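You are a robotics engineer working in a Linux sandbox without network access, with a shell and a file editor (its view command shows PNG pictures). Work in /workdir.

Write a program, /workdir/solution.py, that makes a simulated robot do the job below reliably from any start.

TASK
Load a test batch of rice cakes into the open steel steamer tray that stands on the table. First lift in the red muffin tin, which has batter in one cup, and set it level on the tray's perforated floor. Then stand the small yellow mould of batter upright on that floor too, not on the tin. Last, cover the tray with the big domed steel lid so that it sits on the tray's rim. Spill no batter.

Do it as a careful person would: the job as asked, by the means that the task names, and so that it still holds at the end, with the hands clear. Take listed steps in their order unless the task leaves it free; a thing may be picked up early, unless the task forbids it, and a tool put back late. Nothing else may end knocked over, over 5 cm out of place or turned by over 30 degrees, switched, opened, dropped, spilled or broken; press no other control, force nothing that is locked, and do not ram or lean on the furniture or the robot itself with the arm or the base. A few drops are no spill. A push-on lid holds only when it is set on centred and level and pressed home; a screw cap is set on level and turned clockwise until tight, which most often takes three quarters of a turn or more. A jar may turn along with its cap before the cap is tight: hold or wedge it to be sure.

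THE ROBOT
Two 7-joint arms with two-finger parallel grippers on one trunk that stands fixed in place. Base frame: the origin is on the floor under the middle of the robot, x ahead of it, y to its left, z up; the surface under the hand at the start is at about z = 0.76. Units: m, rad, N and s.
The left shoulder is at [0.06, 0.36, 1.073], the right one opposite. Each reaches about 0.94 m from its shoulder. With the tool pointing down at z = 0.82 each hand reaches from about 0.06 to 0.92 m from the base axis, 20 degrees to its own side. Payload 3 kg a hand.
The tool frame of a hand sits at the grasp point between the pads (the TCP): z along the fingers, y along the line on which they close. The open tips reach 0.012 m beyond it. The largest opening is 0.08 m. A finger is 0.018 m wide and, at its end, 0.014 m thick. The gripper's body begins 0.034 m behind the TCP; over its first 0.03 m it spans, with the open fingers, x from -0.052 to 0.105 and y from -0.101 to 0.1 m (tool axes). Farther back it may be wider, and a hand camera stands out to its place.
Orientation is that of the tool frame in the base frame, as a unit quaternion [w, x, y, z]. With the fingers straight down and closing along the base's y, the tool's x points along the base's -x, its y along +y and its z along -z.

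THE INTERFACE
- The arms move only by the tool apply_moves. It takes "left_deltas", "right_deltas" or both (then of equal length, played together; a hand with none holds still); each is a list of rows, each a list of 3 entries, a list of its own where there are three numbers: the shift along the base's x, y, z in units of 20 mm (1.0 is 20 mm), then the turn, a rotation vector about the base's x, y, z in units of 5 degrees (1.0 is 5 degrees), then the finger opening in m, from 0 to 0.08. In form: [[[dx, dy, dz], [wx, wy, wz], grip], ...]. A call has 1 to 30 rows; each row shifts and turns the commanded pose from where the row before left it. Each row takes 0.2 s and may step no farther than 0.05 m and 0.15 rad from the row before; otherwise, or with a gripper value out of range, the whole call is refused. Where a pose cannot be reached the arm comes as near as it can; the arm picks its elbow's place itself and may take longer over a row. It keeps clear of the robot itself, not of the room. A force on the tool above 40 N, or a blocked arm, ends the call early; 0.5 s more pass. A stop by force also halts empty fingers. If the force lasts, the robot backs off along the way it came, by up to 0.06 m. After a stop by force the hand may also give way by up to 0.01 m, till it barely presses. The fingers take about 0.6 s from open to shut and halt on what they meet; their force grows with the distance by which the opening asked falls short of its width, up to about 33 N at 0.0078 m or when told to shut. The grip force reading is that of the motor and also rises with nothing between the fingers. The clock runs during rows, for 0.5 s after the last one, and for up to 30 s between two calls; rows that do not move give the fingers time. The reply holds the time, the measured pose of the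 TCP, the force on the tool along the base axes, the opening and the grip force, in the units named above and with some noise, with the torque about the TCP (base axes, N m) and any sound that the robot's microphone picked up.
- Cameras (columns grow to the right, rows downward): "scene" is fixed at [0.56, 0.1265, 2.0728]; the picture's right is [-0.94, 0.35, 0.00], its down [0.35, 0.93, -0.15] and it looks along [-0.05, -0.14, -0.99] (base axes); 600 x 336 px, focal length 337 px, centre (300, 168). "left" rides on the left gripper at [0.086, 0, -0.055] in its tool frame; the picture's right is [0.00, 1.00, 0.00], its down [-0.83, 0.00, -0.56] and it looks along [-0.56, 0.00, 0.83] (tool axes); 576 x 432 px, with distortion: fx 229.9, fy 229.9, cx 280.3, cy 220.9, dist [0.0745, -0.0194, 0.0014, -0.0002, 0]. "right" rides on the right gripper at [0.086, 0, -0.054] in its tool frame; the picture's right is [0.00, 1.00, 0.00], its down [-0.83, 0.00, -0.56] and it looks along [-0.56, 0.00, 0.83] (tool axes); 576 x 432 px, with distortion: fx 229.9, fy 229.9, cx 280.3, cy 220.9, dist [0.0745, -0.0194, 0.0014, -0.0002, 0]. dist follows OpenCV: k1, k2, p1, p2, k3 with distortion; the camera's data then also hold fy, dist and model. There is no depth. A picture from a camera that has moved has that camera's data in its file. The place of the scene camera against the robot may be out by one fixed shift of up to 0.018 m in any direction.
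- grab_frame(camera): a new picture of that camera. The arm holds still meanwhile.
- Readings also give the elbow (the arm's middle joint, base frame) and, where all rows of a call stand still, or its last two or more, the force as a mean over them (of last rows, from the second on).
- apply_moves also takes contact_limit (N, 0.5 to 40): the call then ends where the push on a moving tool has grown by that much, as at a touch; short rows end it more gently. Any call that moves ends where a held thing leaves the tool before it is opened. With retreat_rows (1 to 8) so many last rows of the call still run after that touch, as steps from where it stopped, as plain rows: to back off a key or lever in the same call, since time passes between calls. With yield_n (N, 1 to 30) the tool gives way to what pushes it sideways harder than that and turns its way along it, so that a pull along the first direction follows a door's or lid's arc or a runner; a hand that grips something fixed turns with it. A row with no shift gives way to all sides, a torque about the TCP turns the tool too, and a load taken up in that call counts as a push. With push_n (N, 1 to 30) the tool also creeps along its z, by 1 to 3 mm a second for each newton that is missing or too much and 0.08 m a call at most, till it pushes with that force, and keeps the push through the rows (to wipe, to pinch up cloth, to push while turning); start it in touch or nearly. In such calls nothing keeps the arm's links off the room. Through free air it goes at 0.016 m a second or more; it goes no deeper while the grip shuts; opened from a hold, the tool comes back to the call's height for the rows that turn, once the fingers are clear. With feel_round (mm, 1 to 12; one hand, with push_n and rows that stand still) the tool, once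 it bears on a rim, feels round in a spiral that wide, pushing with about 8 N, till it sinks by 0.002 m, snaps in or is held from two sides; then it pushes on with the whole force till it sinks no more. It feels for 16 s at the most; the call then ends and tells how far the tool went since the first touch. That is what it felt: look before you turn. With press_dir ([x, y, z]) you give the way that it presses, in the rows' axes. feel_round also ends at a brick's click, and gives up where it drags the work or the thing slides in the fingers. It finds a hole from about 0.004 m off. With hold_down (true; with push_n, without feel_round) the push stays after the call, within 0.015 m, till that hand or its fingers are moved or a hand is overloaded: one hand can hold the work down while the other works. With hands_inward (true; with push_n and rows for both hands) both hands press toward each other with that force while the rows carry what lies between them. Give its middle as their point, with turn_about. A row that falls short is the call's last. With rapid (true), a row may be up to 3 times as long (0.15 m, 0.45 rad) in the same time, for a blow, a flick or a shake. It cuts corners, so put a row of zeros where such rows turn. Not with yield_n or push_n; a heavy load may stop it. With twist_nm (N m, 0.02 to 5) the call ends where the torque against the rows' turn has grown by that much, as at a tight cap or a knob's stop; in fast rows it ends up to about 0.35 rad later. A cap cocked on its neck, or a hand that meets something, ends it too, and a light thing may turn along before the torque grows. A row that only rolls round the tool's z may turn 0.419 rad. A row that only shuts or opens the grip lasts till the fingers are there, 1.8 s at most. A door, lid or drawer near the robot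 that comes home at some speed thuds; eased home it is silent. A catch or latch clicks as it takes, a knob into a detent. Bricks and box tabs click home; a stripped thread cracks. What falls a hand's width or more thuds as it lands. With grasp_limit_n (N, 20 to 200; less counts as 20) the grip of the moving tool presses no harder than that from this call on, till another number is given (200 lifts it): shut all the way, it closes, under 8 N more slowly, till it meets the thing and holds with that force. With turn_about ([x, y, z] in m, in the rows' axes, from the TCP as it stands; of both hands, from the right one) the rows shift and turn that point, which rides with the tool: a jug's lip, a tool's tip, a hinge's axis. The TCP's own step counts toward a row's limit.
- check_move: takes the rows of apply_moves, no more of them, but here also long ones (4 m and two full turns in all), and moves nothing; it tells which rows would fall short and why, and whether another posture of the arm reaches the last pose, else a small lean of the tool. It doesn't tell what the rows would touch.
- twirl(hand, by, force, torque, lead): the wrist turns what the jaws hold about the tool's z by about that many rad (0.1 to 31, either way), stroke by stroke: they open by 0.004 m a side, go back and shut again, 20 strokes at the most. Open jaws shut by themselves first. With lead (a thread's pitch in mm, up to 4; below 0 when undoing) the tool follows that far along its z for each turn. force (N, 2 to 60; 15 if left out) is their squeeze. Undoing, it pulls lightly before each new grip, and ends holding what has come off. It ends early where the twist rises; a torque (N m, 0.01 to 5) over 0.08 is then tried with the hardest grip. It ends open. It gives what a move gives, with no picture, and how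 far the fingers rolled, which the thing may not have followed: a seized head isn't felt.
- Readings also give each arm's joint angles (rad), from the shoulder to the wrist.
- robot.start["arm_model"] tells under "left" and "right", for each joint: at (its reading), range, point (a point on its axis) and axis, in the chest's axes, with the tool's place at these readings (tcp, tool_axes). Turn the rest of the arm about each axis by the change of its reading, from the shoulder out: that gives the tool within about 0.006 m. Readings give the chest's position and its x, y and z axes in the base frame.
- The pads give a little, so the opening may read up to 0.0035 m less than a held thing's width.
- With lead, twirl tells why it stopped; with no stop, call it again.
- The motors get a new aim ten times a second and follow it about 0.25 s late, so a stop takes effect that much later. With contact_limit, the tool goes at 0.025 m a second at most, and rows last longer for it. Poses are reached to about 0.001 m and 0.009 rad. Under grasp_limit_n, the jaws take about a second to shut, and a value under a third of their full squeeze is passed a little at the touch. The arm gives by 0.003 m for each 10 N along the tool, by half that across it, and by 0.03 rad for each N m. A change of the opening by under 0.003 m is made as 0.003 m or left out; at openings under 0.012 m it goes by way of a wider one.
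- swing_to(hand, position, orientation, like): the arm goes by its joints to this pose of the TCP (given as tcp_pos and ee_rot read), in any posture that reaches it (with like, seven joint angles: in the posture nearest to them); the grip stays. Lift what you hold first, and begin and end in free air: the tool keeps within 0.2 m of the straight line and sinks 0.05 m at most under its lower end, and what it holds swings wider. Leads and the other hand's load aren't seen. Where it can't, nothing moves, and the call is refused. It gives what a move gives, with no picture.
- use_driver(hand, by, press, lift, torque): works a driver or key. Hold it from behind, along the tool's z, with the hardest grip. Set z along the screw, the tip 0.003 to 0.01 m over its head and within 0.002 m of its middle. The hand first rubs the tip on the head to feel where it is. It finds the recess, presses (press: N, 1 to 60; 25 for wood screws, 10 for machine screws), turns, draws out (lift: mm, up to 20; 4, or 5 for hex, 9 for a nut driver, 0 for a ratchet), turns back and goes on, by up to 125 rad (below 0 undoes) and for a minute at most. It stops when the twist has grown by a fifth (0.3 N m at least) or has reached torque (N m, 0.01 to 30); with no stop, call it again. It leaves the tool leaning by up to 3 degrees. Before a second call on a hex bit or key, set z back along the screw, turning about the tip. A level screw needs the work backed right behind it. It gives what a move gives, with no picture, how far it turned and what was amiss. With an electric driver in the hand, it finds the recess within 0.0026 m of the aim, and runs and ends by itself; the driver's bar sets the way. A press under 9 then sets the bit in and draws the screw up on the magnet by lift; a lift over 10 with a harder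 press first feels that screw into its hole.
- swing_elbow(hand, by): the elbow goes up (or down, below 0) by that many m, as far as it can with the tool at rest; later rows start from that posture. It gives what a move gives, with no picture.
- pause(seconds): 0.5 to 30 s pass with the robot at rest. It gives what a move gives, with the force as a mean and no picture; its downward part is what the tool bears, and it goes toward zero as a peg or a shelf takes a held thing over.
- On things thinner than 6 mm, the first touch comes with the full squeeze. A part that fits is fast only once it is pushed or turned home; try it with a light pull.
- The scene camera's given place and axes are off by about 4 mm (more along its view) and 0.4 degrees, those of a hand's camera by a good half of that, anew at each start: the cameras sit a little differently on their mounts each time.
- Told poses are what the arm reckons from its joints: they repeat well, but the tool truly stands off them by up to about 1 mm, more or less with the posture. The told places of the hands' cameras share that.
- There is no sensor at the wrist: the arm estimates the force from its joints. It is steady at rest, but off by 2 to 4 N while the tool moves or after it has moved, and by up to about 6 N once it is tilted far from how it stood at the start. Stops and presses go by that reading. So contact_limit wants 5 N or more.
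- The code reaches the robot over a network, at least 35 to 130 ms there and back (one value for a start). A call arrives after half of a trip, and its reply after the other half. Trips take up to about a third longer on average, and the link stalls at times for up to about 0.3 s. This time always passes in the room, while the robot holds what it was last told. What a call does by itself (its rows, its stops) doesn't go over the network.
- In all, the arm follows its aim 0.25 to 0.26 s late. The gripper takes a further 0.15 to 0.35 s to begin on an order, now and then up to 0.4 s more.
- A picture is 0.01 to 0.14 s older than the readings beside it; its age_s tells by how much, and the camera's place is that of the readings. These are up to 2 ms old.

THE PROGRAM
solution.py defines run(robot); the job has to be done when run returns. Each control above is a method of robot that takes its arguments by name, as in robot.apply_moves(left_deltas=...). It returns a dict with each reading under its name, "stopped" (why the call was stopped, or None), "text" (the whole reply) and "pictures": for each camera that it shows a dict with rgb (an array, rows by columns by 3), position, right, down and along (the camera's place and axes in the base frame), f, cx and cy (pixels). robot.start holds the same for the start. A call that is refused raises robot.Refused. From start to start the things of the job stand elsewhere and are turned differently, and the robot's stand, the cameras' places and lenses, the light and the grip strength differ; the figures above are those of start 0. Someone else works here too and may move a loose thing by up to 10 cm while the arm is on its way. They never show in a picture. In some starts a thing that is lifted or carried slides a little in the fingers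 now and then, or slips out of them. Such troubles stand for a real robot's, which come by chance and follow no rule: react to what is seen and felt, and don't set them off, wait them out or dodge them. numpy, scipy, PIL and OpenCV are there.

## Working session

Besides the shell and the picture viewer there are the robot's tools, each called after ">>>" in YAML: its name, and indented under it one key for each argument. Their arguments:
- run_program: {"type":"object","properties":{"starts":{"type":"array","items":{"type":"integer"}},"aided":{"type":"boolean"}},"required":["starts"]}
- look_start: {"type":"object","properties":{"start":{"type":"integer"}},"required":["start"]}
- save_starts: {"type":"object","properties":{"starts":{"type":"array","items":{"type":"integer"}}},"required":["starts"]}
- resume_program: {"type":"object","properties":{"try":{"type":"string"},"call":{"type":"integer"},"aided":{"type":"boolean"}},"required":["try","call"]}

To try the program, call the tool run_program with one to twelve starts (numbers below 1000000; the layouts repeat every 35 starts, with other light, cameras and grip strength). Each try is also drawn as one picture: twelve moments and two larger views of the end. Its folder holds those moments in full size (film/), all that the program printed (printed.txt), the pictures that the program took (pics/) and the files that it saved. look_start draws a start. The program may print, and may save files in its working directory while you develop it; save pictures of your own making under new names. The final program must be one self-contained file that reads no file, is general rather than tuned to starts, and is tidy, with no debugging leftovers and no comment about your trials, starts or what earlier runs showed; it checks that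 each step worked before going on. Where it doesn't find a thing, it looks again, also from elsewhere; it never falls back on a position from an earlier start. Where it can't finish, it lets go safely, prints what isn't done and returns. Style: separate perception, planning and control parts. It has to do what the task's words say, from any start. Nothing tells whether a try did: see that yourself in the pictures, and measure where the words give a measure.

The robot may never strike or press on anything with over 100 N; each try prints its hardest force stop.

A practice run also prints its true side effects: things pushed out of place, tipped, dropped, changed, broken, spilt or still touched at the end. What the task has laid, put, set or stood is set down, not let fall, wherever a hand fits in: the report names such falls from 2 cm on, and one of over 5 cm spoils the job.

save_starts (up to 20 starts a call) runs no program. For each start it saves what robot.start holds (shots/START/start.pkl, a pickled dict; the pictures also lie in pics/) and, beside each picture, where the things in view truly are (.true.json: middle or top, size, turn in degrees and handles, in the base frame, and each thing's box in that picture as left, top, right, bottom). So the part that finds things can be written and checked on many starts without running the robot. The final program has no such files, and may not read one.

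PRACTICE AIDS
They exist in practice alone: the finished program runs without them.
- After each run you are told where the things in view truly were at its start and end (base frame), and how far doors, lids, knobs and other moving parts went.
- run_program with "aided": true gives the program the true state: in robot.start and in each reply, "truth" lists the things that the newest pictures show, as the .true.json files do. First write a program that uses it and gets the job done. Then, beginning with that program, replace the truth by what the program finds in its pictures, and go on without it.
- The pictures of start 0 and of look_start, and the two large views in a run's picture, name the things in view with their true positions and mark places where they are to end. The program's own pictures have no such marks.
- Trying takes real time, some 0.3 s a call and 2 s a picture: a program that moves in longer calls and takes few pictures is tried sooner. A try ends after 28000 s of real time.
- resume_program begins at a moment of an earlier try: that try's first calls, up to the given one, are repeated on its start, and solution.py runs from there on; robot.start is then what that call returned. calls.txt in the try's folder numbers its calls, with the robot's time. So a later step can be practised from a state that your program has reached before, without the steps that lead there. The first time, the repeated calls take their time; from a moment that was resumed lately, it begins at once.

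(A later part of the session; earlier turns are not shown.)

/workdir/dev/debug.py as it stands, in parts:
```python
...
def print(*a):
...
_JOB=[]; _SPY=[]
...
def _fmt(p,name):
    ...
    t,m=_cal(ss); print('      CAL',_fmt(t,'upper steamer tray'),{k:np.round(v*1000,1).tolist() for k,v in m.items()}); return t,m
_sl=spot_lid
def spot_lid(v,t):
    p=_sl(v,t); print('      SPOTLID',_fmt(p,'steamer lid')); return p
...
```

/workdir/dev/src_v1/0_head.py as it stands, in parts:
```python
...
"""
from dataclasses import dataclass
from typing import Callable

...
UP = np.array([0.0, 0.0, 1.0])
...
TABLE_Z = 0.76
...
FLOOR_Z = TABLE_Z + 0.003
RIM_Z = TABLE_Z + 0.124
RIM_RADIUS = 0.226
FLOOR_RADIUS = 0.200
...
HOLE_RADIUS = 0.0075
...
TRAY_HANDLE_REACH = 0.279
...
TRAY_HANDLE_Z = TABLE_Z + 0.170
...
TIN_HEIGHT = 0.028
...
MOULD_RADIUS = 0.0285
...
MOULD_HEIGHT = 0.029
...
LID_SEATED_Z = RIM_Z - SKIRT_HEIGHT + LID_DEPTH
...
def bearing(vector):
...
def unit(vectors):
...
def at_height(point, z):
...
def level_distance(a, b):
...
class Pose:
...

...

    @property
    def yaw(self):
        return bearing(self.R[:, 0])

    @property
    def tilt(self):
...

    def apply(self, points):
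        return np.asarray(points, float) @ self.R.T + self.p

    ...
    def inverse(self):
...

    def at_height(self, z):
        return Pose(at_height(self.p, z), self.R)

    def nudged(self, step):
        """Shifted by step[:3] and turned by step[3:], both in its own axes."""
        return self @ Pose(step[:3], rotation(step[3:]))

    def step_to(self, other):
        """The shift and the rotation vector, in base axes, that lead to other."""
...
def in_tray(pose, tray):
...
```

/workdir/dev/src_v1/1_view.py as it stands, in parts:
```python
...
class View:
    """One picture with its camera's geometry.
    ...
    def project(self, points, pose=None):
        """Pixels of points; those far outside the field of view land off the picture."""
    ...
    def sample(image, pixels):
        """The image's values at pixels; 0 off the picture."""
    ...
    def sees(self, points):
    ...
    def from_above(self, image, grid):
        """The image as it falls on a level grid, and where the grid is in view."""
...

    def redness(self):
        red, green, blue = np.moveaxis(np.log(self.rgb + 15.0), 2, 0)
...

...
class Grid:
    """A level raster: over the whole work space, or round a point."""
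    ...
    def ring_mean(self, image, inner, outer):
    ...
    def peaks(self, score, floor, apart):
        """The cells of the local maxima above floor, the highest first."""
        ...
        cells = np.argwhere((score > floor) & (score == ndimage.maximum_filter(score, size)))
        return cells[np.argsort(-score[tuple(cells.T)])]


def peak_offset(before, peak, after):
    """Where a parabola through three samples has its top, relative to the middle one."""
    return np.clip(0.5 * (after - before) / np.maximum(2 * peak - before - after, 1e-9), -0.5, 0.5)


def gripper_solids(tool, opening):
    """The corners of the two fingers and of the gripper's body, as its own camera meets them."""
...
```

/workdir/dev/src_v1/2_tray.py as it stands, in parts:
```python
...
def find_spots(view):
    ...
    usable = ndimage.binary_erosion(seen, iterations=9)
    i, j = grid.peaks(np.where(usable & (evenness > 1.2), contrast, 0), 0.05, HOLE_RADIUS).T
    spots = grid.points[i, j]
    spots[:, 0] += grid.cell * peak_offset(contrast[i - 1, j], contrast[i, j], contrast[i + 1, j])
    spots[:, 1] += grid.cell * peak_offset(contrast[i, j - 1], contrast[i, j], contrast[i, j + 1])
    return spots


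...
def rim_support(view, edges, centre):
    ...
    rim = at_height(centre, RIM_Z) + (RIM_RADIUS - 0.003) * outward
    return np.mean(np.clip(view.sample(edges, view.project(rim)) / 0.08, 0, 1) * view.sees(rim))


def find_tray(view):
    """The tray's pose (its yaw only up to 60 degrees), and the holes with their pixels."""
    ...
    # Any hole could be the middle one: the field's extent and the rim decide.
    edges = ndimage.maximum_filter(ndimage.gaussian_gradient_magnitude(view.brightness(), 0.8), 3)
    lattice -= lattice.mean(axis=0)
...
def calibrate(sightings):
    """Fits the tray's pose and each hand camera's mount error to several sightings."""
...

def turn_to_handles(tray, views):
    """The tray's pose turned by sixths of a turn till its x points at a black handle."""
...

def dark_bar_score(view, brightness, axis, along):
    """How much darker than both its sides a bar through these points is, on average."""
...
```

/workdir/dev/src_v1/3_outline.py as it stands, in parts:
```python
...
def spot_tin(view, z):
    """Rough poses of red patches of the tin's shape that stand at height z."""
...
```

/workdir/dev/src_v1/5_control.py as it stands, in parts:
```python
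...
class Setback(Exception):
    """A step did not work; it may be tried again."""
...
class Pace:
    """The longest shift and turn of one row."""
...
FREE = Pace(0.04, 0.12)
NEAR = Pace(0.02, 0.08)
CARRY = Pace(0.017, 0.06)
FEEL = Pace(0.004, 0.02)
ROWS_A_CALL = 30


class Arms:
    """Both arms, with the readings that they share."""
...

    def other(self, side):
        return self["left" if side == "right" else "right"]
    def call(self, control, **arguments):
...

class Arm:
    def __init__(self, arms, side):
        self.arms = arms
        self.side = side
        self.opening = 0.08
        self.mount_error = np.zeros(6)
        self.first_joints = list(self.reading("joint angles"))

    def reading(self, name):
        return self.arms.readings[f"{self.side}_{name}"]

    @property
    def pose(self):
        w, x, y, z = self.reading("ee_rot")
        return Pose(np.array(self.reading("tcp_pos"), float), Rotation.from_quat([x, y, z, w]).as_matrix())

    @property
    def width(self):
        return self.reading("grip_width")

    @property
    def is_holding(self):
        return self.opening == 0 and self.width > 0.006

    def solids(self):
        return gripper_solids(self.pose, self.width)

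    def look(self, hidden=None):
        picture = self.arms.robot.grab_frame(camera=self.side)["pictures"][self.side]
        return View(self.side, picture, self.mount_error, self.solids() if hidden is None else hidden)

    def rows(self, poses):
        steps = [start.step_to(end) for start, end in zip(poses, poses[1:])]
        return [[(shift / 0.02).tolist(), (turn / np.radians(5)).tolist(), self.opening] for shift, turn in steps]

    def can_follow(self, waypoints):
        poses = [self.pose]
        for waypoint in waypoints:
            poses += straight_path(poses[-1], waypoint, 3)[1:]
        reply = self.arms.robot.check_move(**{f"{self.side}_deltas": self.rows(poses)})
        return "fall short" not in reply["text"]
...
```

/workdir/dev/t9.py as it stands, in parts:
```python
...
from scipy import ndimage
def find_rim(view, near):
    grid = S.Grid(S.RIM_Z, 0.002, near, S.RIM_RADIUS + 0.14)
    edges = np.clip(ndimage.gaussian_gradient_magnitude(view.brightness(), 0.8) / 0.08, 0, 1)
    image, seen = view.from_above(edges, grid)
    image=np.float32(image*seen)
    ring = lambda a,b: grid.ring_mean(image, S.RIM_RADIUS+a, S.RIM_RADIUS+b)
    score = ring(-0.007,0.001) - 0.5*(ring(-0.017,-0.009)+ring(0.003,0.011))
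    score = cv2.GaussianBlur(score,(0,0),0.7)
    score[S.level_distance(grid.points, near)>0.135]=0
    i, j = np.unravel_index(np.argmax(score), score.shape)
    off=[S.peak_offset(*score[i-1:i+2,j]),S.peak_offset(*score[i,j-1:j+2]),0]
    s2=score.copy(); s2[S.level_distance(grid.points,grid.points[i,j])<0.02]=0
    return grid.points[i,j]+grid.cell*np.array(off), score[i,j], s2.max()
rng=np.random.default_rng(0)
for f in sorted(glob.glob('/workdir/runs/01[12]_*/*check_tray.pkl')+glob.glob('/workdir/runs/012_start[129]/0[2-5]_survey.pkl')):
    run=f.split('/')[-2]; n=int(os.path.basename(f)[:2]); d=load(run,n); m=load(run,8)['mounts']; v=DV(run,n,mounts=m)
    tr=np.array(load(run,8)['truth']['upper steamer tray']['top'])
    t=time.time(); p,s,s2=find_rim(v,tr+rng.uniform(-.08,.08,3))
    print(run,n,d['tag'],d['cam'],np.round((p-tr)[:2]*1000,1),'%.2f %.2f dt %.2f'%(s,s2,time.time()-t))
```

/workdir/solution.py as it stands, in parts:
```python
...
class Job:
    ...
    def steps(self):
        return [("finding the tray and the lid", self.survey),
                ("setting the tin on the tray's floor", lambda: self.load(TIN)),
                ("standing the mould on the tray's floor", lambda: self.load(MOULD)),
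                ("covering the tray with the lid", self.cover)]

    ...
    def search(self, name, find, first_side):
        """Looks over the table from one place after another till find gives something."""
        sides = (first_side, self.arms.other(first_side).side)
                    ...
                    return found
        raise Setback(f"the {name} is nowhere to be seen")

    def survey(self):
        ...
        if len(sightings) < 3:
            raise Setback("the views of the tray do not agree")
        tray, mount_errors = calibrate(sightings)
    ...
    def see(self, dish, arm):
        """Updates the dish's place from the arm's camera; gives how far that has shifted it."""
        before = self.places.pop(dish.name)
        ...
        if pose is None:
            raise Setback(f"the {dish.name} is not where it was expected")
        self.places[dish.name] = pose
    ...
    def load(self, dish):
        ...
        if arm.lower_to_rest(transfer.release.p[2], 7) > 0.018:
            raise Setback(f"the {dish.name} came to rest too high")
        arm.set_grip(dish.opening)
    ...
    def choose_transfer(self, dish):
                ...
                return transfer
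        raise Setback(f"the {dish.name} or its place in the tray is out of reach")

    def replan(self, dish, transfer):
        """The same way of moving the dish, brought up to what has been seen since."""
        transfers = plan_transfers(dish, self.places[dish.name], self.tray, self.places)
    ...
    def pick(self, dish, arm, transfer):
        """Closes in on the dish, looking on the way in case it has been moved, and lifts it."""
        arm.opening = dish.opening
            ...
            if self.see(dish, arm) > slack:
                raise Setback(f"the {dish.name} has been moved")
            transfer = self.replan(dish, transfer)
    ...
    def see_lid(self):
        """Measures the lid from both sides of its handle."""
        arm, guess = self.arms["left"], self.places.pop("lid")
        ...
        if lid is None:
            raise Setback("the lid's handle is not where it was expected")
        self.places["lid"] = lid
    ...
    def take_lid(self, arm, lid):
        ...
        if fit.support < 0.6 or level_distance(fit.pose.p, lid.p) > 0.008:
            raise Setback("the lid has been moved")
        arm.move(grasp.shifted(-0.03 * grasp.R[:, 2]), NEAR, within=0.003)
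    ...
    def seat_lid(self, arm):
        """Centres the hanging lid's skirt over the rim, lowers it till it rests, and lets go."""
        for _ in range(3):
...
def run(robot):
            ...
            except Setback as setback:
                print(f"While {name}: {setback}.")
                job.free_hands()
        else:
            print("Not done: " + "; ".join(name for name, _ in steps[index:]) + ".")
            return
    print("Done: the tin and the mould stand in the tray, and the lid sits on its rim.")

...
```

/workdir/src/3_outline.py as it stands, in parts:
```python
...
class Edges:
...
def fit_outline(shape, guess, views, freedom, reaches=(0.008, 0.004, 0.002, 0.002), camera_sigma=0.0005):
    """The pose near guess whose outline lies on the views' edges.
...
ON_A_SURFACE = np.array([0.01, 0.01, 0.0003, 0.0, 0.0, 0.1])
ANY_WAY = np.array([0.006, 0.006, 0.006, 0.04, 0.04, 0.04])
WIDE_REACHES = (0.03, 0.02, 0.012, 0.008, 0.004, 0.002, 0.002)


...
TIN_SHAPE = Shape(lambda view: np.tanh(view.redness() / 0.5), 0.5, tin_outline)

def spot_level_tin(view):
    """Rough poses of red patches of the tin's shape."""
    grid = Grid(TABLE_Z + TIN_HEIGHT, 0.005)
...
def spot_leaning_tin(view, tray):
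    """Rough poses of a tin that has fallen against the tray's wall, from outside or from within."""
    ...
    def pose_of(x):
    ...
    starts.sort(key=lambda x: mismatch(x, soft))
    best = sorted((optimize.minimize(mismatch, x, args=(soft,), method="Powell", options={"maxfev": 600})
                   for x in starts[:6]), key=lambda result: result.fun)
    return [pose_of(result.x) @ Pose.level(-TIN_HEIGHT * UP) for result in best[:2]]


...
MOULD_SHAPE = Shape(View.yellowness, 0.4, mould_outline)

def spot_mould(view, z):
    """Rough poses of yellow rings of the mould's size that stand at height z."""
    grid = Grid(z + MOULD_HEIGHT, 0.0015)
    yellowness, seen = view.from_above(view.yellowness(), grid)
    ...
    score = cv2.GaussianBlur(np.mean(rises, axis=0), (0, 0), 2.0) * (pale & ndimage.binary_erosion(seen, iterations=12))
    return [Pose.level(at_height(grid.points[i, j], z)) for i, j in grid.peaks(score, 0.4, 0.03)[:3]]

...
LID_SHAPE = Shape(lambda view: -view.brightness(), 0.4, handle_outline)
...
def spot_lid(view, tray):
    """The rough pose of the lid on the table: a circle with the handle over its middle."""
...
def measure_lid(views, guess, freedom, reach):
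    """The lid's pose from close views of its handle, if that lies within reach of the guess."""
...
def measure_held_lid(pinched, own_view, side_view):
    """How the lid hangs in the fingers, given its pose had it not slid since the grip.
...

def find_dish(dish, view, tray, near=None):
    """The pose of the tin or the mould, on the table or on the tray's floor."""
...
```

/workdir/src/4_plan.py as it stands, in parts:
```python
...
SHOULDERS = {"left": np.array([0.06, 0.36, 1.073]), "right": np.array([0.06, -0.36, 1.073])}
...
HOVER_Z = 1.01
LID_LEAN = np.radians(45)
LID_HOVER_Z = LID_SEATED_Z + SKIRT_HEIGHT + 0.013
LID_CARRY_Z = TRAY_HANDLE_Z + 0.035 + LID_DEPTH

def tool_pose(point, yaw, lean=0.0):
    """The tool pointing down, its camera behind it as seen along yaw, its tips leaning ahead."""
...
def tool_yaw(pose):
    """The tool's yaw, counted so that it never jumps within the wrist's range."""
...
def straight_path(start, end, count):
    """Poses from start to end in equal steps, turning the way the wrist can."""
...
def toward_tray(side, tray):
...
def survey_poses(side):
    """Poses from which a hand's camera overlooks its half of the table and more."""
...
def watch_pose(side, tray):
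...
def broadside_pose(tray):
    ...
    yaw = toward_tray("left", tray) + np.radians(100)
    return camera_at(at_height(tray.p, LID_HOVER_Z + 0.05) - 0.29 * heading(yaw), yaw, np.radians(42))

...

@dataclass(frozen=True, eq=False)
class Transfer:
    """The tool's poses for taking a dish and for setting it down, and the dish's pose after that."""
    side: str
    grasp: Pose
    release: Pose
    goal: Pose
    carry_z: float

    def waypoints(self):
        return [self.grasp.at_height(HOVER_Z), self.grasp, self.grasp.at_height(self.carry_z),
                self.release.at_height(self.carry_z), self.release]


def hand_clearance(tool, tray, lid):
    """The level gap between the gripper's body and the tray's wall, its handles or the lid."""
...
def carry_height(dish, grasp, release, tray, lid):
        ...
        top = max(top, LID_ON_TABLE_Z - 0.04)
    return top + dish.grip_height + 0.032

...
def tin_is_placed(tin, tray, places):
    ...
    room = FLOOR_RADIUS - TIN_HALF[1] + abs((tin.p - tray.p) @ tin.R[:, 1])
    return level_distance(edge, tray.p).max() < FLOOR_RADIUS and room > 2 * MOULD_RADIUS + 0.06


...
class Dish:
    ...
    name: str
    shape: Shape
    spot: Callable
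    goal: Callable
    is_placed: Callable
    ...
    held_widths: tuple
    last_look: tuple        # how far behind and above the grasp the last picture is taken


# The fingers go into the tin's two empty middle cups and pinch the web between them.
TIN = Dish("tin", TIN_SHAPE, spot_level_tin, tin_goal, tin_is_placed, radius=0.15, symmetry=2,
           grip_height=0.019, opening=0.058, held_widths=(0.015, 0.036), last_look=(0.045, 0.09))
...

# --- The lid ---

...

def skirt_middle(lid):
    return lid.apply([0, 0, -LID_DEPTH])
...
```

```bash
cd /workdir && python - <<'EOF'
def sub(p,pairs):
    s=open(p).read()
    for a,b in pairs:
        assert s.count(a)==1,(p,a,s.count(a))
        s=s.replace(a,b)
    open(p,'w').write(s)
def between(p,a,b,new):
    s=open(p).read(); i=s.index(a); j=s.index(b,i) if b else len(s)
    open(p,'w').write(s[:i]+new+s[j:])

sub('src/0_head.py',[('from dataclasses import dataclass\n','from contextlib import suppress\nfrom dataclasses import dataclass\n'),
('''    def at_height(self, z):
        return Pose(at_height(self.p, z), self.R)
''','''    def at_height(self, z):
        return Pose(at_height(self.p, z), self.R)

    def drawn_back(self, distance):
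        """Shifted against its own z."""
        return self.shifted(-distance * self.R[:, 2])
''')])

between('src/2_tray.py','def turn_to_handles','def dark_bar_score','''def find_rim(view, near):
    """The middle of the tray's rim, if that is in view within 0.13 m of near; it shows however full the tray is."""
    grid = Grid(RIM_Z, 0.002, near, RIM_RADIUS + 0.14)
    edges, seen = view.from_above(view.edges(), grid)
    inner, rim, outer = (grid.ring_mean(edges * seen, RIM_RADIUS + offset - 0.004, RIM_RADIUS + offset + 0.004)
                         for offset in (-0.013, -0.003, 0.007))
    score = cv2.GaussianBlur(rim - (inner + outer) / 2, (0, 0), 0.7)
    cells = grid.peaks(score * (level_distance(grid.points, near) < 0.13), 0.13, 0.02)
    return at_height(grid.refine(score, cells)[0], TABLE_Z) if len(cells) else None


def turn_to_handles(tray, views, turns):
    """The tray's pose after the one of these turns that points its x at a black handle."""
    grip = np.linspace([TRAY_HANDLE_REACH, -0.035, 0], [TRAY_HANDLE_REACH, 0.035, 0], 9)
    grips = np.vstack([grip, -grip]) + (TRAY_HANDLE_Z - TABLE_Z) * UP
    brightness = [view.brightness() for view in views]
    return max((Pose.level(tray.p, tray.yaw + turn) for turn in turns), key=lambda option: sum(
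        dark_bar_score(view, image, option.apply(grips), option.R[:, 1]) for view, image in zip(views, brightness)))


''')
sub('src/2_tray.py',[('''    i, j = grid.peaks(np.where(usable & (evenness > 1.2), contrast, 0), 0.05, HOLE_RADIUS).T
    spots = grid.points[i, j]
    spots[:, 0] += grid.cell * peak_offset(contrast[i - 1, j], contrast[i, j], contrast[i + 1, j])
    spots[:, 1] += grid.cell * peak_offset(contrast[i, j - 1], contrast[i, j], contrast[i, j + 1])
    return spots
''','''    return grid.refine(contrast, grid.peaks(np.where(usable & (evenness > 1.2), contrast, 0), 0.05, HOLE_RADIUS))
'''),
("np.mean(np.clip(view.sample(edges, view.project(rim)) / 0.08, 0, 1) * view.sees(rim))","np.mean(view.sample(edges, view.project(rim)) * view.sees(rim))"),
("ndimage.maximum_filter(ndimage.gaussian_gradient_magnitude(view.brightness(), 0.8), 3)","ndimage.maximum_filter(view.edges(), 3)")])
sub('src/1_view.py',[('''    def redness(self):''','''    def edges(self):
        """From 0 on even ground to 1 on a clear edge."""
        return np.clip(ndimage.gaussian_gradient_magnitude(self.brightness(), 0.8) / 0.08, 0, 1)

    def redness(self):'''),
('''        return cells[np.argsort(-score[tuple(cells.T)])]
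''','''        return cells[np.argsort(-score[tuple(cells.T)])]

    def refine(self, score, peaks):
        """The points, between the cells, at which these peaks have their tops."""
        i, j = peaks.T
        offsets = [peak_offset(score[i - di, j - dj], score[i, j], score[i + di, j + dj])
                   for di, dj in ((1, 0), (0, 1))]
        return self.points[i, j] + self.cell * np.column_stack([*offsets, np.zeros(len(i))])
''')])

sub('src/3_outline.py',[('WIDE_REACHES = (0.03, 0.02, 0.012, 0.008, 0.004, 0.002, 0.002)\n',''),
('def spot_level_tin(view):\n    """Rough poses of red patches of the tin\'s shape."""','def spot_tin(view):\n    """Rough poses of level red patches of the tin\'s shape."""'),
('''    best = sorted((optimize.minimize(mismatch, x, args=(soft,), method="Powell", options={"maxfev": 600})
                   for x in starts[:6]), key=lambda result: result.fun)
    return [pose_of(result.x) @ Pose.level(-TIN_HEIGHT * UP) for result in best[:2]]
''','''    best = min((optimize.minimize(mismatch, x, args=(soft,), method="Powell", options={"maxfev": 600})
                for x in starts[:6]), key=lambda result: result.fun)
    return [pose_of(best.x) @ Pose.level(-TIN_HEIGHT * UP)]
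'''),
('''def spot_mould(view, z):
    """Rough poses of yellow rings of the mould's size that stand at height z."""
    grid = Grid(z + MOULD_HEIGHT, 0.0015)''','''def spot_mould(view):
    """Rough poses of level yellow rings of the mould's size."""
    grid = Grid(TABLE_Z + MOULD_HEIGHT, 0.0015)'''),
("return [Pose.level(at_height(grid.points[i, j], z)) for i, j in grid.peaks(score, 0.4, 0.03)[:3]]","return [Pose.level(grid.points[i, j]) for i, j in grid.peaks(score, 0.4, 0.03)[:3]]")])
between('src/3_outline.py','def find_dish',None,'''# --- Finding the tin and the mould ---

def best_fit(shape, guesses, view, freedom):
    best = max((fit_outline(shape, guess, [view], freedom) for guess in guesses),
               key=lambda fit: fit.support, default=None)
    return best.pose if best and best.support > 0.8 else None


def standing(poses, tray, near):
    """The poses set on the table or the tray's floor; if near is given, only those close to it."""
    return [pose.at_height(FLOOR_Z if in_tray(pose, tray) else TABLE_Z) for pose in poses
            if near is None or level_distance(pose.p, near.p) < 0.2]


def find_mould(view, tray, near=None):
    return best_fit(MOULD_SHAPE, standing(spot_mould(view), tray, near), view, ON_A_SURFACE)


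def find_tin(view, tray, near=None):
    if near is not None and not near.is_level:
        return best_fit(TIN_SHAPE, [near], view, 3 * ANY_WAY)
    level = best_fit(TIN_SHAPE, standing(spot_tin(view), tray, near), view, ON_A_SURFACE)
    return level or best_fit(TIN_SHAPE, spot_leaning_tin(view, tray), view, 3 * ANY_WAY)


''')
sub('src/0_head.py',[('''    def apply(self, points):''','''    @property
    def is_level(self):
        return self.tilt < np.radians(4)

    def apply(self, points):''')])

between('src/4_plan.py','@dataclass(frozen=True, eq=False)','def hand_clearance','''@dataclass(frozen=True, eq=False)
class Transfer:
    """The tool's poses for moving a dish, in their order, and the dish's pose after that."""
    side: str
    grasp: Pose
    lifted: Pose
    arrival: Pose
    release: Pose
    goal: Pose

    def waypoints(self):
        return [self.grasp.drawn_back(0.15), self.grasp, self.lifted, self.arrival, self.release]


''')
sub('src/4_plan.py',[('''    return level_distance(edge, tray.p).max() < FLOOR_RADIUS and room > 2 * MOULD_RADIUS + 0.06
''','''    on_floor = tin.is_level and tin.p[2] < FLOOR_Z + 0.01 and level_distance(edge, tray.p).max() < FLOOR_RADIUS
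    return on_floor and room > 2 * MOULD_RADIUS + 0.06
'''),
('''    shape: Shape
    spot: Callable
    goal''','''    find: Callable
    goal'''),
('''    last_look: tuple        # how far behind and above the grasp the last picture is taken
''','''    looks: tuple            # the TCP's places, in the axes of the grasp, for pictures on the way in
''')])
between('src/4_plan.py','TIN = Dish(','# --- The lid ---','''TIN = Dish("tin", find_tin, tin_goal, tin_is_placed, radius=0.15, symmetry=2, grip_height=0.017,
           opening=0.056, held_widths=(0.026, 0.036), looks=((0.03, 0, -0.22), (0.045, 0, -0.09)))
MOULD = Dish("mould", find_mould, mould_goal, mould_is_placed, radius=MOULD_RADIUS, symmetry=24, grip_height=0.018,
             opening=0.08, held_widths=(0.045, 0.062), looks=((0.03, 0, -0.22), (0, 0, -0.06)))


def plan_transfers(dish, pose, tray, places):
    """The ways to move a dish to its goal, the best first: clear of things, with little turning."""
    options = []
    for side in ("right", "left"):
        goal = dish.goal(side, tray, places)
        release = goal @ tool_pose(dish.grip_height * UP, 0.0)
        for k in range(dish.symmetry):
            grasp = pose @ tool_pose(dish.grip_height * UP, 2 * np.pi * k / dish.symmetry)
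            if not np.radians(-100) < tool_yaw(grasp) - bearing(grasp.p - SHOULDERS[side]) < np.radians(130):
                continue
            cramped = max(0.045 - hand_clearance(grasp, tray, places["lid"]), 0)
            too_near = level_distance(grasp.p, SHOULDERS[side]) < 0.285
            cost = 100 * cramped + abs(tool_yaw(grasp) - tool_yaw(release)) + 2 * (side == "left") + 4 * too_near
            height = carry_height(dish, grasp, release, tray, places["lid"])
            lifted = tool_pose(at_height(grasp.p, height), tool_yaw(grasp))
            options.append((cost, Transfer(side, grasp, lifted, release.at_height(height), release, goal)))
    return [transfer for _, transfer in sorted(options, key=lambda option: option[0])]


''')
sub('src/4_plan.py',[("return top + dish.grip_height + 0.032","return top + dish.grip_height + 0.035")])

between('src/5_control.py','class Arm:',None,'''class Arm:
    def __init__(self, arms, side):
        self.arms = arms
        self.side = side
        self.opening = 0.08
        self.opening_before_grip = 0.08
        self.trail = []
        self.mount_error = np.zeros(6)

    def reading(self, name):
        return self.arms.readings[f"{self.side}_{name}"]

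    @property
    def pose(self):
        w, x, y, z = self.reading("ee_rot")
        return Pose(np.array(self.reading("tcp_pos"), float), Rotation.from_quat([x, y, z, w]).as_matrix())

    @property
    def width(self):
        return self.reading("grip_width")

    @property
    def is_holding(self):
        return self.opening == 0 and self.width > 0.006

    def solids(self):
        return gripper_solids(self.pose, self.width)

    def look(self, hidden=None):
        picture = self.arms.robot.grab_frame(camera=self.side)["pictures"][self.side]
        return View(self.side, picture, self.mount_error, self.solids() if hidden is None else hidden)

    # --- Moving ---

    def rows(self, poses):
        steps = [start.step_to(end) for start, end in zip(poses, poses[1:])]
        return [[(shift / 0.02).tolist(), (turn / np.radians(5)).tolist(), self.opening] for shift, turn in steps]

    def apply(self, rows, **options):
        return self.arms.call("apply_moves", **{f"{self.side}_deltas": rows}, **options)

    def can_follow(self, waypoints):
        poses = [self.pose]
        for waypoint in waypoints:
            poses += straight_path(poses[-1], waypoint, 3)[1:]
        reply = self.arms.robot.check_move(**{f"{self.side}_deltas": self.rows(poses)})
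        return "fall short" not in reply["text"]

    def drive(self, target, pace, **options):
        """Moves straight toward the target with what it holds; gives the reason if it was stopped."""
        held, stop = self.is_holding, None
        shift, turn = self.pose.step_to(target)
        turning = np.linalg.norm(turn) + abs(tool_yaw(target) - tool_yaw(self.pose) - turn[2])
        count = int(max(np.linalg.norm(shift) / pace.shift, turning / pace.turn)) + 1
        rows = self.rows(straight_path(self.pose, target, count))
        while rows and not stop:
            stop, rows = self.apply(rows[:ROWS_A_CALL], **options), rows[ROWS_A_CALL:]
        if held and not self.is_holding:
            raise Setback("it slipped out of the fingers")
        return stop

    def move(self, target, pace=FREE, within=0.005):
        """Moves to the target and checks that it got there."""
        for _ in range(2):
            stop = self.drive(target, pace)
            if stop:
                raise Setback(f"the {self.side} arm was {stop}")
            shift, turn = self.pose.step_to(target)
            if np.linalg.norm(shift) < within and np.linalg.norm(turn) < 6 * within:
                return
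        raise Setback(f"the {self.side} arm fell short")

    def view_from(self, pose):
        """A picture from about this pose; the camera's true place comes with it."""
        self.move(pose, within=ROUGHLY)
        return self.look()

    def feel(self, target):
        """Moves slowly toward the target and stops at a touch; tells whether there was one."""
        return self.drive(target, FEEL, contact_limit=TOUCH_FORCE) is not None

    def withdraw(self):
        """Draws the open fingers back from a thing, and up over the tray's rim."""
        self.move(self.pose.drawn_back(0.08), NEAR, within=ROUGHLY)
        if self.pose.p[2] < HOVER_Z:
            self.move(self.pose.at_height(HOVER_Z), NEAR, within=ROUGHLY)

    # --- Holding ---

    def set_opening(self, opening):
        """A stop by force halts the fingers, so the order is then given again."""
        self.opening = opening
        for _ in range(3):
            if not self.apply(self.rows([self.pose] * 2)):
                break

    def take(self, grasp, widths):
        """Feels its way in along the fingers, shuts them and checks the width of what they hold."""
        self.move(grasp.drawn_back(0.035), NEAR, within=0.003)
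        if self.feel(grasp) and np.linalg.norm(grasp.p - self.pose.p) > 0.004:
            raise Setback("the fingers met something on their way in")
        self.opening_before_grip, self.trail = self.opening, []
        self.set_opening(0.0)
        if not widths[0] < self.width < widths[1]:
            raise Setback(f"the fingers shut to {self.width:.3f} m, which is not the grip that was planned")

    def carry(self, target, pace=CARRY):
        self.trail.append(self.pose)
        self.move(target, pace, within=0.004)

    def lower_to_rest(self, expected):
        """Lowers what is held till it stands, and gives how far over the expected pose that is.

        The force reading is rough, so a touch that comes early has to come again.
        """
        for _ in range(4):
            start_z = self.pose.p[2]
            if not self.feel(expected.shifted(-0.012 * UP)):
                raise Setback("nothing bore it where it was to be set down")
            if self.pose.p[2] < expected.p[2] + 0.004 or start_z - self.pose.p[2] < 0.003:
                break
        return self.pose.p[2] - expected.p[2]

    def let_go(self):
        self.set_opening(self.opening_before_grip)
        self.withdraw()

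    def put_back(self):
        """Sets what is held down where it was taken, or else on whatever lies below."""
        try:
            for pose in self.trail[:0:-1]:
                self.move(pose, CARRY)
            self.lower_to_rest(self.trail[0])
        except Setback:
            if self.is_holding:
                self.lower_to_rest(self.pose.at_height(TABLE_Z + 0.024))

    def get_free(self):
        """After a setback: empties the hand without dropping anything, and takes it out of the way."""
        with suppress(Setback):
            if self.opening == 0 and self.trail:
                self.set_opening(0.0)
                if self.is_holding:
                    self.put_back()
        with suppress(Setback):
            if self.opening == 0:
                self.set_opening(self.opening_before_grip)
            self.withdraw()


''')
sub('src/5_control.py',[("ROWS_A_CALL = 30\n","ROWS_A_CALL = 30\nROUGHLY = 0.08\nTOUCH_FORCE = 8\n"),
('''    def other(self, side):''','''    def __iter__(self):
        return iter(self.by_side.values())

    def other(self, side):''')])
EOF
cat > src/6_job.py <<'EOF'
# ----------------------------------------------------------------------------
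# The job
# ----------------------------------------------------------------------------

ATTEMPTS = 8


class Job:
    """Each step makes one try, from however things stand, and tells whether its result is seen to be right."""

    def __init__(self, robot):
        self.arms = Arms(robot)
        self.tray = None
        self.rim_bias = {}
        self.places = {}
        self.lid_aim = np.zeros(3)

    def steps(self):
        return [("finding the tray and the lid", self.survey),
                ("setting the tin on the tray's floor", lambda: self.load(TIN)),
                ("standing the mould on the tray's floor", lambda: self.load(MOULD)),
                ("covering the tray with the lid", self.cover)]

    def attempt(self, name, step):
        for _ in range(ATTEMPTS):
            try:
                if step():
                    return True
            except Setback as setback:
                print(f"While {name}: {setback}.")
                for arm in self.arms:
                    arm.get_free()
        return False

    def stand_aside(self, arm):
        arm.move(watch_pose(arm.side, self.tray), within=ROUGHLY)

    # --- Looking ---

    def search(self, name, find, first_side):
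        """Looks over the table from one place after another till find gives something."""
        for k in range(len(survey_poses(first_side))):
            for arm in (self.arms[first_side], self.arms.other(first_side)):
                found = find(arm.view_from(survey_poses(arm.side)[k]))
                if found is not None:
                    return found
        raise Setback(f"the {name} is nowhere to be seen")

    def survey(self):
        """Measures the tray, and with its lattice of holes the hand cameras' errors; finds the lid."""
        self.tray = self.search("tray", find_tray, "right").pose
        sightings = []
        for arm in (self.arms["right"], self.arms["left"]):
            sightings += filter(None, [find_tray(arm.view_from(pose))
                                       for pose in calibration_poses(arm.side, self.tray)])
            self.stand_aside(arm)
        middle = np.median([sighting.pose.p for sighting in sightings] + [self.tray.p], axis=0)
        sightings = [sighting for sighting in sightings if level_distance(sighting.pose.p, middle) < 0.012]
        if len(sightings) < 3:
            raise Setback("the views of the tray do not agree")
        tray, mount_errors = calibrate(sightings)
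        self.tray = turn_to_handles(tray, [sighting.view for sighting in sightings], np.radians([0, 60, 120]))
        for arm in self.arms:
            arm.mount_error = mount_errors[arm.side]
            rim = find_rim(arm.look(), self.tray.p)
            if rim is None or level_distance(rim, self.tray.p) > 0.014:
                raise Setback("the tray's rim is not where its floor is")
            self.rim_bias[arm.side] = rim - self.tray.p
        self.places["lid"] = self.search("lid", lambda view: spot_lid(view, self.tray), "left")
        return True

    def follow_tray(self, watcher):
        """Follows the tray, and what stands in it, if it has been moved; tells whether it has."""
        moved = False
        for _ in range(2):
            view = watcher.view_from(watch_pose(watcher.side, self.tray))
            rim = find_rim(view, self.tray.p)
            if rim is None or level_distance(rim - self.rim_bias[watcher.side], self.tray.p) < 0.004:
                break
            shifted = Pose(rim - self.rim_bias[watcher.side], self.tray.R)
            tray = turn_to_handles(shifted, [view], np.radians(np.arange(-44, 45, 2)))
            self.places.update({name: tray @ self.tray.inverse() @ pose
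                                for name, pose in self.places.items() if in_tray(pose, self.tray)})
            self.tray, moved = tray, True
        return moved

    # --- The tin and the mould ---

    def load(self, dish):
        if dish.name not in self.places:
            self.places[dish.name] = self.search(dish.name, lambda view: dish.find(view, self.tray), "right")
        if not self.is_placed(dish):
            transfer = self.choose_transfer(dish)
            arm = self.arms[transfer.side]
            self.set_down(dish, arm, self.pick_up(dish, arm, transfer))
        return self.is_placed(dish)

    def is_placed(self, dish):
        return dish.is_placed(self.places[dish.name], self.tray, self.places)

    def see(self, dish, arm):
        """Updates the dish's place from the arm's camera; gives how far that has shifted it."""
        before = self.places.pop(dish.name)
        pose = dish.find(arm.look(), self.tray, before)
        if pose is None:
            raise Setback(f"the {dish.name} is not where it was expected")
        self.places[dish.name] = pose
        return level_distance(pose.p, before.p)

    def transfers(self, dish, side):
        return [transfer for transfer in plan_transfers(dish, self.places[dish.name], self.tray, self.places)
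                if side in (None, transfer.side)]

    def choose_transfer(self, dish):
        for side in dict.fromkeys(transfer.side for transfer in self.transfers(dish, None)):
            self.follow_tray(self.arms.other(side))
            for transfer in self.transfers(dish, side)[:3]:
                if self.arms[side].can_follow(transfer.waypoints()):
                    return transfer
        del self.places[dish.name]
        raise Setback(f"the {dish.name} or its place in the tray is out of reach")

    def replan(self, dish, transfer):
        """The same way of moving the dish, brought up to what has been seen since."""
        return min(self.transfers(dish, transfer.side), default=transfer,
                   key=lambda option: abs(tool_yaw(option.grasp) - tool_yaw(transfer.grasp)))

    def pick_up(self, dish, arm, transfer):
        """Closes in on the dish, looking on the way in case it has been moved, and lifts it."""
        arm.opening = dish.opening
        for offset, slack in zip(dish.looks, (0.03, 0.012)):
            arm.move(transfer.grasp @ Pose.level(offset), within=0.04)
            if self.see(dish, arm) > slack:
                raise Setback(f"the {dish.name} has been moved")
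            transfer = self.replan(dish, transfer)
        arm.take(transfer.grasp, dish.held_widths)
        arm.carry(transfer.lifted)
        return transfer

    def set_down(self, dish, arm, transfer):
        """Carries the dish to its goal, wherever the tray is by then, and looks at how it stands."""
        watcher = self.arms.other(arm.side)
        arm.carry(transfer.arrival)
        if self.follow_tray(watcher):
            transfer = self.replan(dish, transfer)
            arm.carry(transfer.arrival)
        arm.carry(transfer.release.shifted(0.03 * UP))
        if arm.lower_to_rest(transfer.release) > 0.025:
            raise Setback(f"the {dish.name} came to rest too high")
        self.places[dish.name] = transfer.goal
        arm.let_go()
        self.see(dish, arm)

    # --- The lid ---

    def cover(self):
        arm, watcher = self.arms["left"], self.arms["right"]
        arm.opening = 0.06
        if "lid" not in self.places:
            self.places["lid"] = self.look_for_lid()
        if not in_tray(self.places["lid"], self.tray):
            self.follow_tray(watcher)
        lid = self.see_lid()
        if lid_is_seated(lid, self.tray):
            return True
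        self.take_lid(arm, lid)
        if in_tray(lid, self.tray):
            self.lid_aim += lid_correction(lid)
        else:
            self.bring_lid(arm, watcher, lid)
        self.seat_lid(arm, watcher)
        return lid_is_seated(self.see_lid(), self.tray)

    def look_for_lid(self):
        """A lid that is not seen on the table is looked for, from close by, on the tray."""
        try:
            return self.search("lid", lambda view: spot_lid(view, self.tray), "left")
        except Setback:
            return Pose.level(at_height(self.tray.p, LID_SEATED_Z), toward_tray("left", self.tray))

    def see_lid(self):
        """Measures the lid from both sides of its handle."""
        arm, guess = self.arms["left"], self.places.pop("lid")
        views = [arm.view_from(pose) for pose in handle_view_poses(lid_grasp(guess, self.tray))]
        if in_tray(guess, self.tray):
            views.append(self.arms["right"].view_from(broadside_pose(self.tray)))
            lid = measure_lid(views, guess, ANY_WAY, 0.03)
        else:
            lid = measure_lid(views, guess, ON_A_SURFACE, 0.12)
        if lid is None:
            raise Setback("the lid's handle is not where it was expected")
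        self.places["lid"] = lid
        return lid

    def take_lid(self, arm, lid):
        grasp = lid_grasp(lid, self.tray)
        arm.move(grasp.drawn_back(0.08), NEAR)
        fit = fit_outline(LID_SHAPE, lid, [arm.look()], ON_A_SURFACE)
        if fit.support < 0.6 or level_distance(fit.pose.p, lid.p) > 0.008:
            raise Setback("the lid has been moved")
        arm.take(grasp, (0.008, 0.018))

    def bring_lid(self, arm, watcher, lid):
        """From the table, out from under the tray's handles, to over the tray."""
        arm.carry(arm.pose.shifted(0.04 * UP), GENTLE)
        arm.carry(arm.pose.shifted(lid_escape(lid, self.tray) + 0.015 * UP))
        arm.carry(arm.pose.at_height(LID_CARRY_Z))
        self.follow_tray(watcher)
        arm.carry(lid_arrival(self.tray))
        if self.follow_tray(watcher):
            arm.carry(lid_arrival(self.tray))

    def seat_lid(self, arm, watcher):
        """Centres the hanging lid's skirt over the rim, lowers it till it rests, and lets go."""
        arm.carry(arm.pose.at_height(LID_HOVER_Z))
        watcher.move(broadside_pose(self.tray), within=ROUGHLY)
        for _ in range(3):
            pinched = arm.pose @ tool_pose(np.zeros(3), 0.0, LID_LEAN).inverse()
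            lid = measure_held_lid(pinched, arm.look(hidden=()), watcher.look(watcher.solids() + arm.solids()[:2]))
            miss = at_height(self.tray.p + self.lid_aim - skirt_middle(lid), 0)
            arm.move(arm.pose.shifted(miss), FEEL)
            if np.linalg.norm(miss) < 0.003:
                break
        self.places["lid"] = Pose.level(at_height(arm.pose.p, LID_SEATED_Z), lid.yaw)
        arm.lower_to_rest(arm.pose.shifted((LID_SEATED_Z - lid.p[2]) * UP))
        arm.let_go()


def run(robot):
    job = Job(robot)
    undone = job.steps()
    while undone and job.attempt(*undone[0]):
        undone.pop(0)
    if job.tray is not None:
        for arm in job.arms:
            with suppress(Setback):
                job.stand_aside(arm)
    if undone:
        print("Not done: " + "; ".join(name for name, _ in undone) + ".")
    else:
        print("Done: the tin and the mould stand in the tray, and the lid sits on its rim.")
EOF
python - <<'EOF'
def sub(p,pairs):
    s=open(p).read()
    for a,b in pairs:
        assert s.count(a)==1,(p,a,s.count(a))
        s=s.replace(a,b)
    open(p,'w').write(s)
sub('/workdir/src/5_control.py',[("FEEL = Pace","GENTLE = Pace(0.008, 0.02)\nFEEL = Pace")])
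sub('/workdir/src/4_plan.py',[("SKIRT_HEIGHT + 0.013\n","SKIRT_HEIGHT + 0.021\n"),("at_height(tray.p, LID_HOVER_Z + 0.05)","at_height(tray.p, LID_HOVER_Z + 0.042)"),
('''def skirt_middle(lid):''','''def lid_arrival(tray):
    return tool_pose(at_height(tray.p, LID_CARRY_Z), toward_tray("left", tray), LID_LEAN)


def lid_correction(lid):
    """A lid whose skirt rests on the rim is high on that side, so it belongs farther toward its low side."""
    return 0.004 * unit(at_height(lid.R[:, 2], 0)) * (lid.tilt > np.radians(1))


def skirt_middle(lid):''')])
sub('/workdir/dev/debug.py',[("_sl=spot_lid\n","""_fr=find_rim
def find_rim(v,n):
    p=_fr(v,n); b=_JOB[0].rim_bias.get(v.name,0); print('      RIM',v.name,_fmt(None if p is None else Pose.level(p-b),'upper steamer tray')); return p
_sl=spot_lid
""")])
EOF
./build.sh debug
```

```text
1434 solution.py
```

>>> resume_program:
  try: "016_start14"
  call: 46
  aided: true

```text
start 14: the program ran to its end; ended at 221 s after 101 calls; force stops 1, the hardest at 40 N; side effects: none; picture: runs/017_start14/film.png
truly, at the start (base frame, m): spare muffin tin middle [0.36, -0.23, 0.776], turned 0.0 degrees; upper steamer tray top [0.72, -0.05, 0.763], turned -70.0 degrees; puto mould middle [0.314, 0.066, 0.775], turned -171.0 degrees; steamer lid middle [0.47, 0.35, 0.874], turned -90.0 degrees; rim of the upper steamer tray top [0.72, -0.05, 0.866], turned -78.0 degrees; upper steamer tray middle [0.72, -0.05, 0.85], turned -70.0 degrees
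truly, at the end (base frame, m): spare muffin tin middle [0.527, -0.136, 0.896], turned -17.0 degrees; upper steamer tray top [0.731, -0.042, 0.763], turned -70.0 degrees; puto mould middle [0.314, 0.066, 0.775], turned -171.0 degrees; steamer lid middle [0.47, 0.35, 0.874], turned -90.0 degrees; rim of the upper steamer tray top [0.731, -0.042, 0.866], turned -78.0 degrees; anthurium leaf middle [0.912, -0.404, 1.012], turned to 0.1 degrees (shut -25.0, open 35.0); anthurium flower middle [0.976, -0.457, 1.108], turned to 0.0 degrees (shut -25.0, open 35.0); anthurium flower middle [1.035, -0.328, 1.143], turned to -0.0 degrees (shut -25.0, open 35.0); anthurium leaf middle [0.94, -0.473, 0.93], turned to 0.1 degrees (shut -25.0, open 35.0); part-topped muffin tin middle [0.64, -0.502, 0.776], turned 127.0 degrees
truly, parts that move: anthurium leaf turns from -25 (shut) to 35 (open) degrees: 0 at the start, 0 to 0.1 on the way, 0.1 at the end; anthurium leaf turns from -25 (shut) to 35 (open) degrees: 0 at the start, 0 to 0 on the way, 0 at the end; anthurium leaf turns from -25 (shut) to 35 (open) degrees: 0.1 at the start, 0.1 to 0.1 on the way, 0.1 at the end; anthurium leaf turns from -25 (shut) to 35 (open) degrees: 0 at the start, 0 to 0 on the way, 0 at the end; anthurium flower turns from -25 (shut) to 35 (open) degrees: -0 at the start, -0 to -0 on the way, -0 at the end; anthurium leaf turns from -25 (shut) to 35 (open) degrees: 0.1 at the start, 0.1 to 0.1 on the way, 0.1 at the end; anthurium leaf turns from -25 (shut) to 35 (open) degrees: 0.1 at the start, 0.1 to 0.1 on the way, 0.1 at the end; anthurium flower turns from -25 (shut) to 35 (open) degrees: 0 at the start, 0 to 0 on the way, 0 at the end
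While setting the tin on the tray's floor: the right arm fell short.
While setting the tin on the tray's floor: it slipped out of the fingers.
While setting the tin on the tray's floor: the right arm fell short.
While setting the tin on the tray's floor: the left arm fell short.
While setting the tin on the tray's floor: the right arm fell short.
While setting the tin on the tray's floor: the left arm fell short.
While setting the tin on the tray's floor: the right arm fell short.
While setting the tin on the tray's floor: the left arm fell short.
Not done: setting the tin on the tray's floor; standing the mould on the tray's floor; covering the tray with the lid.
```

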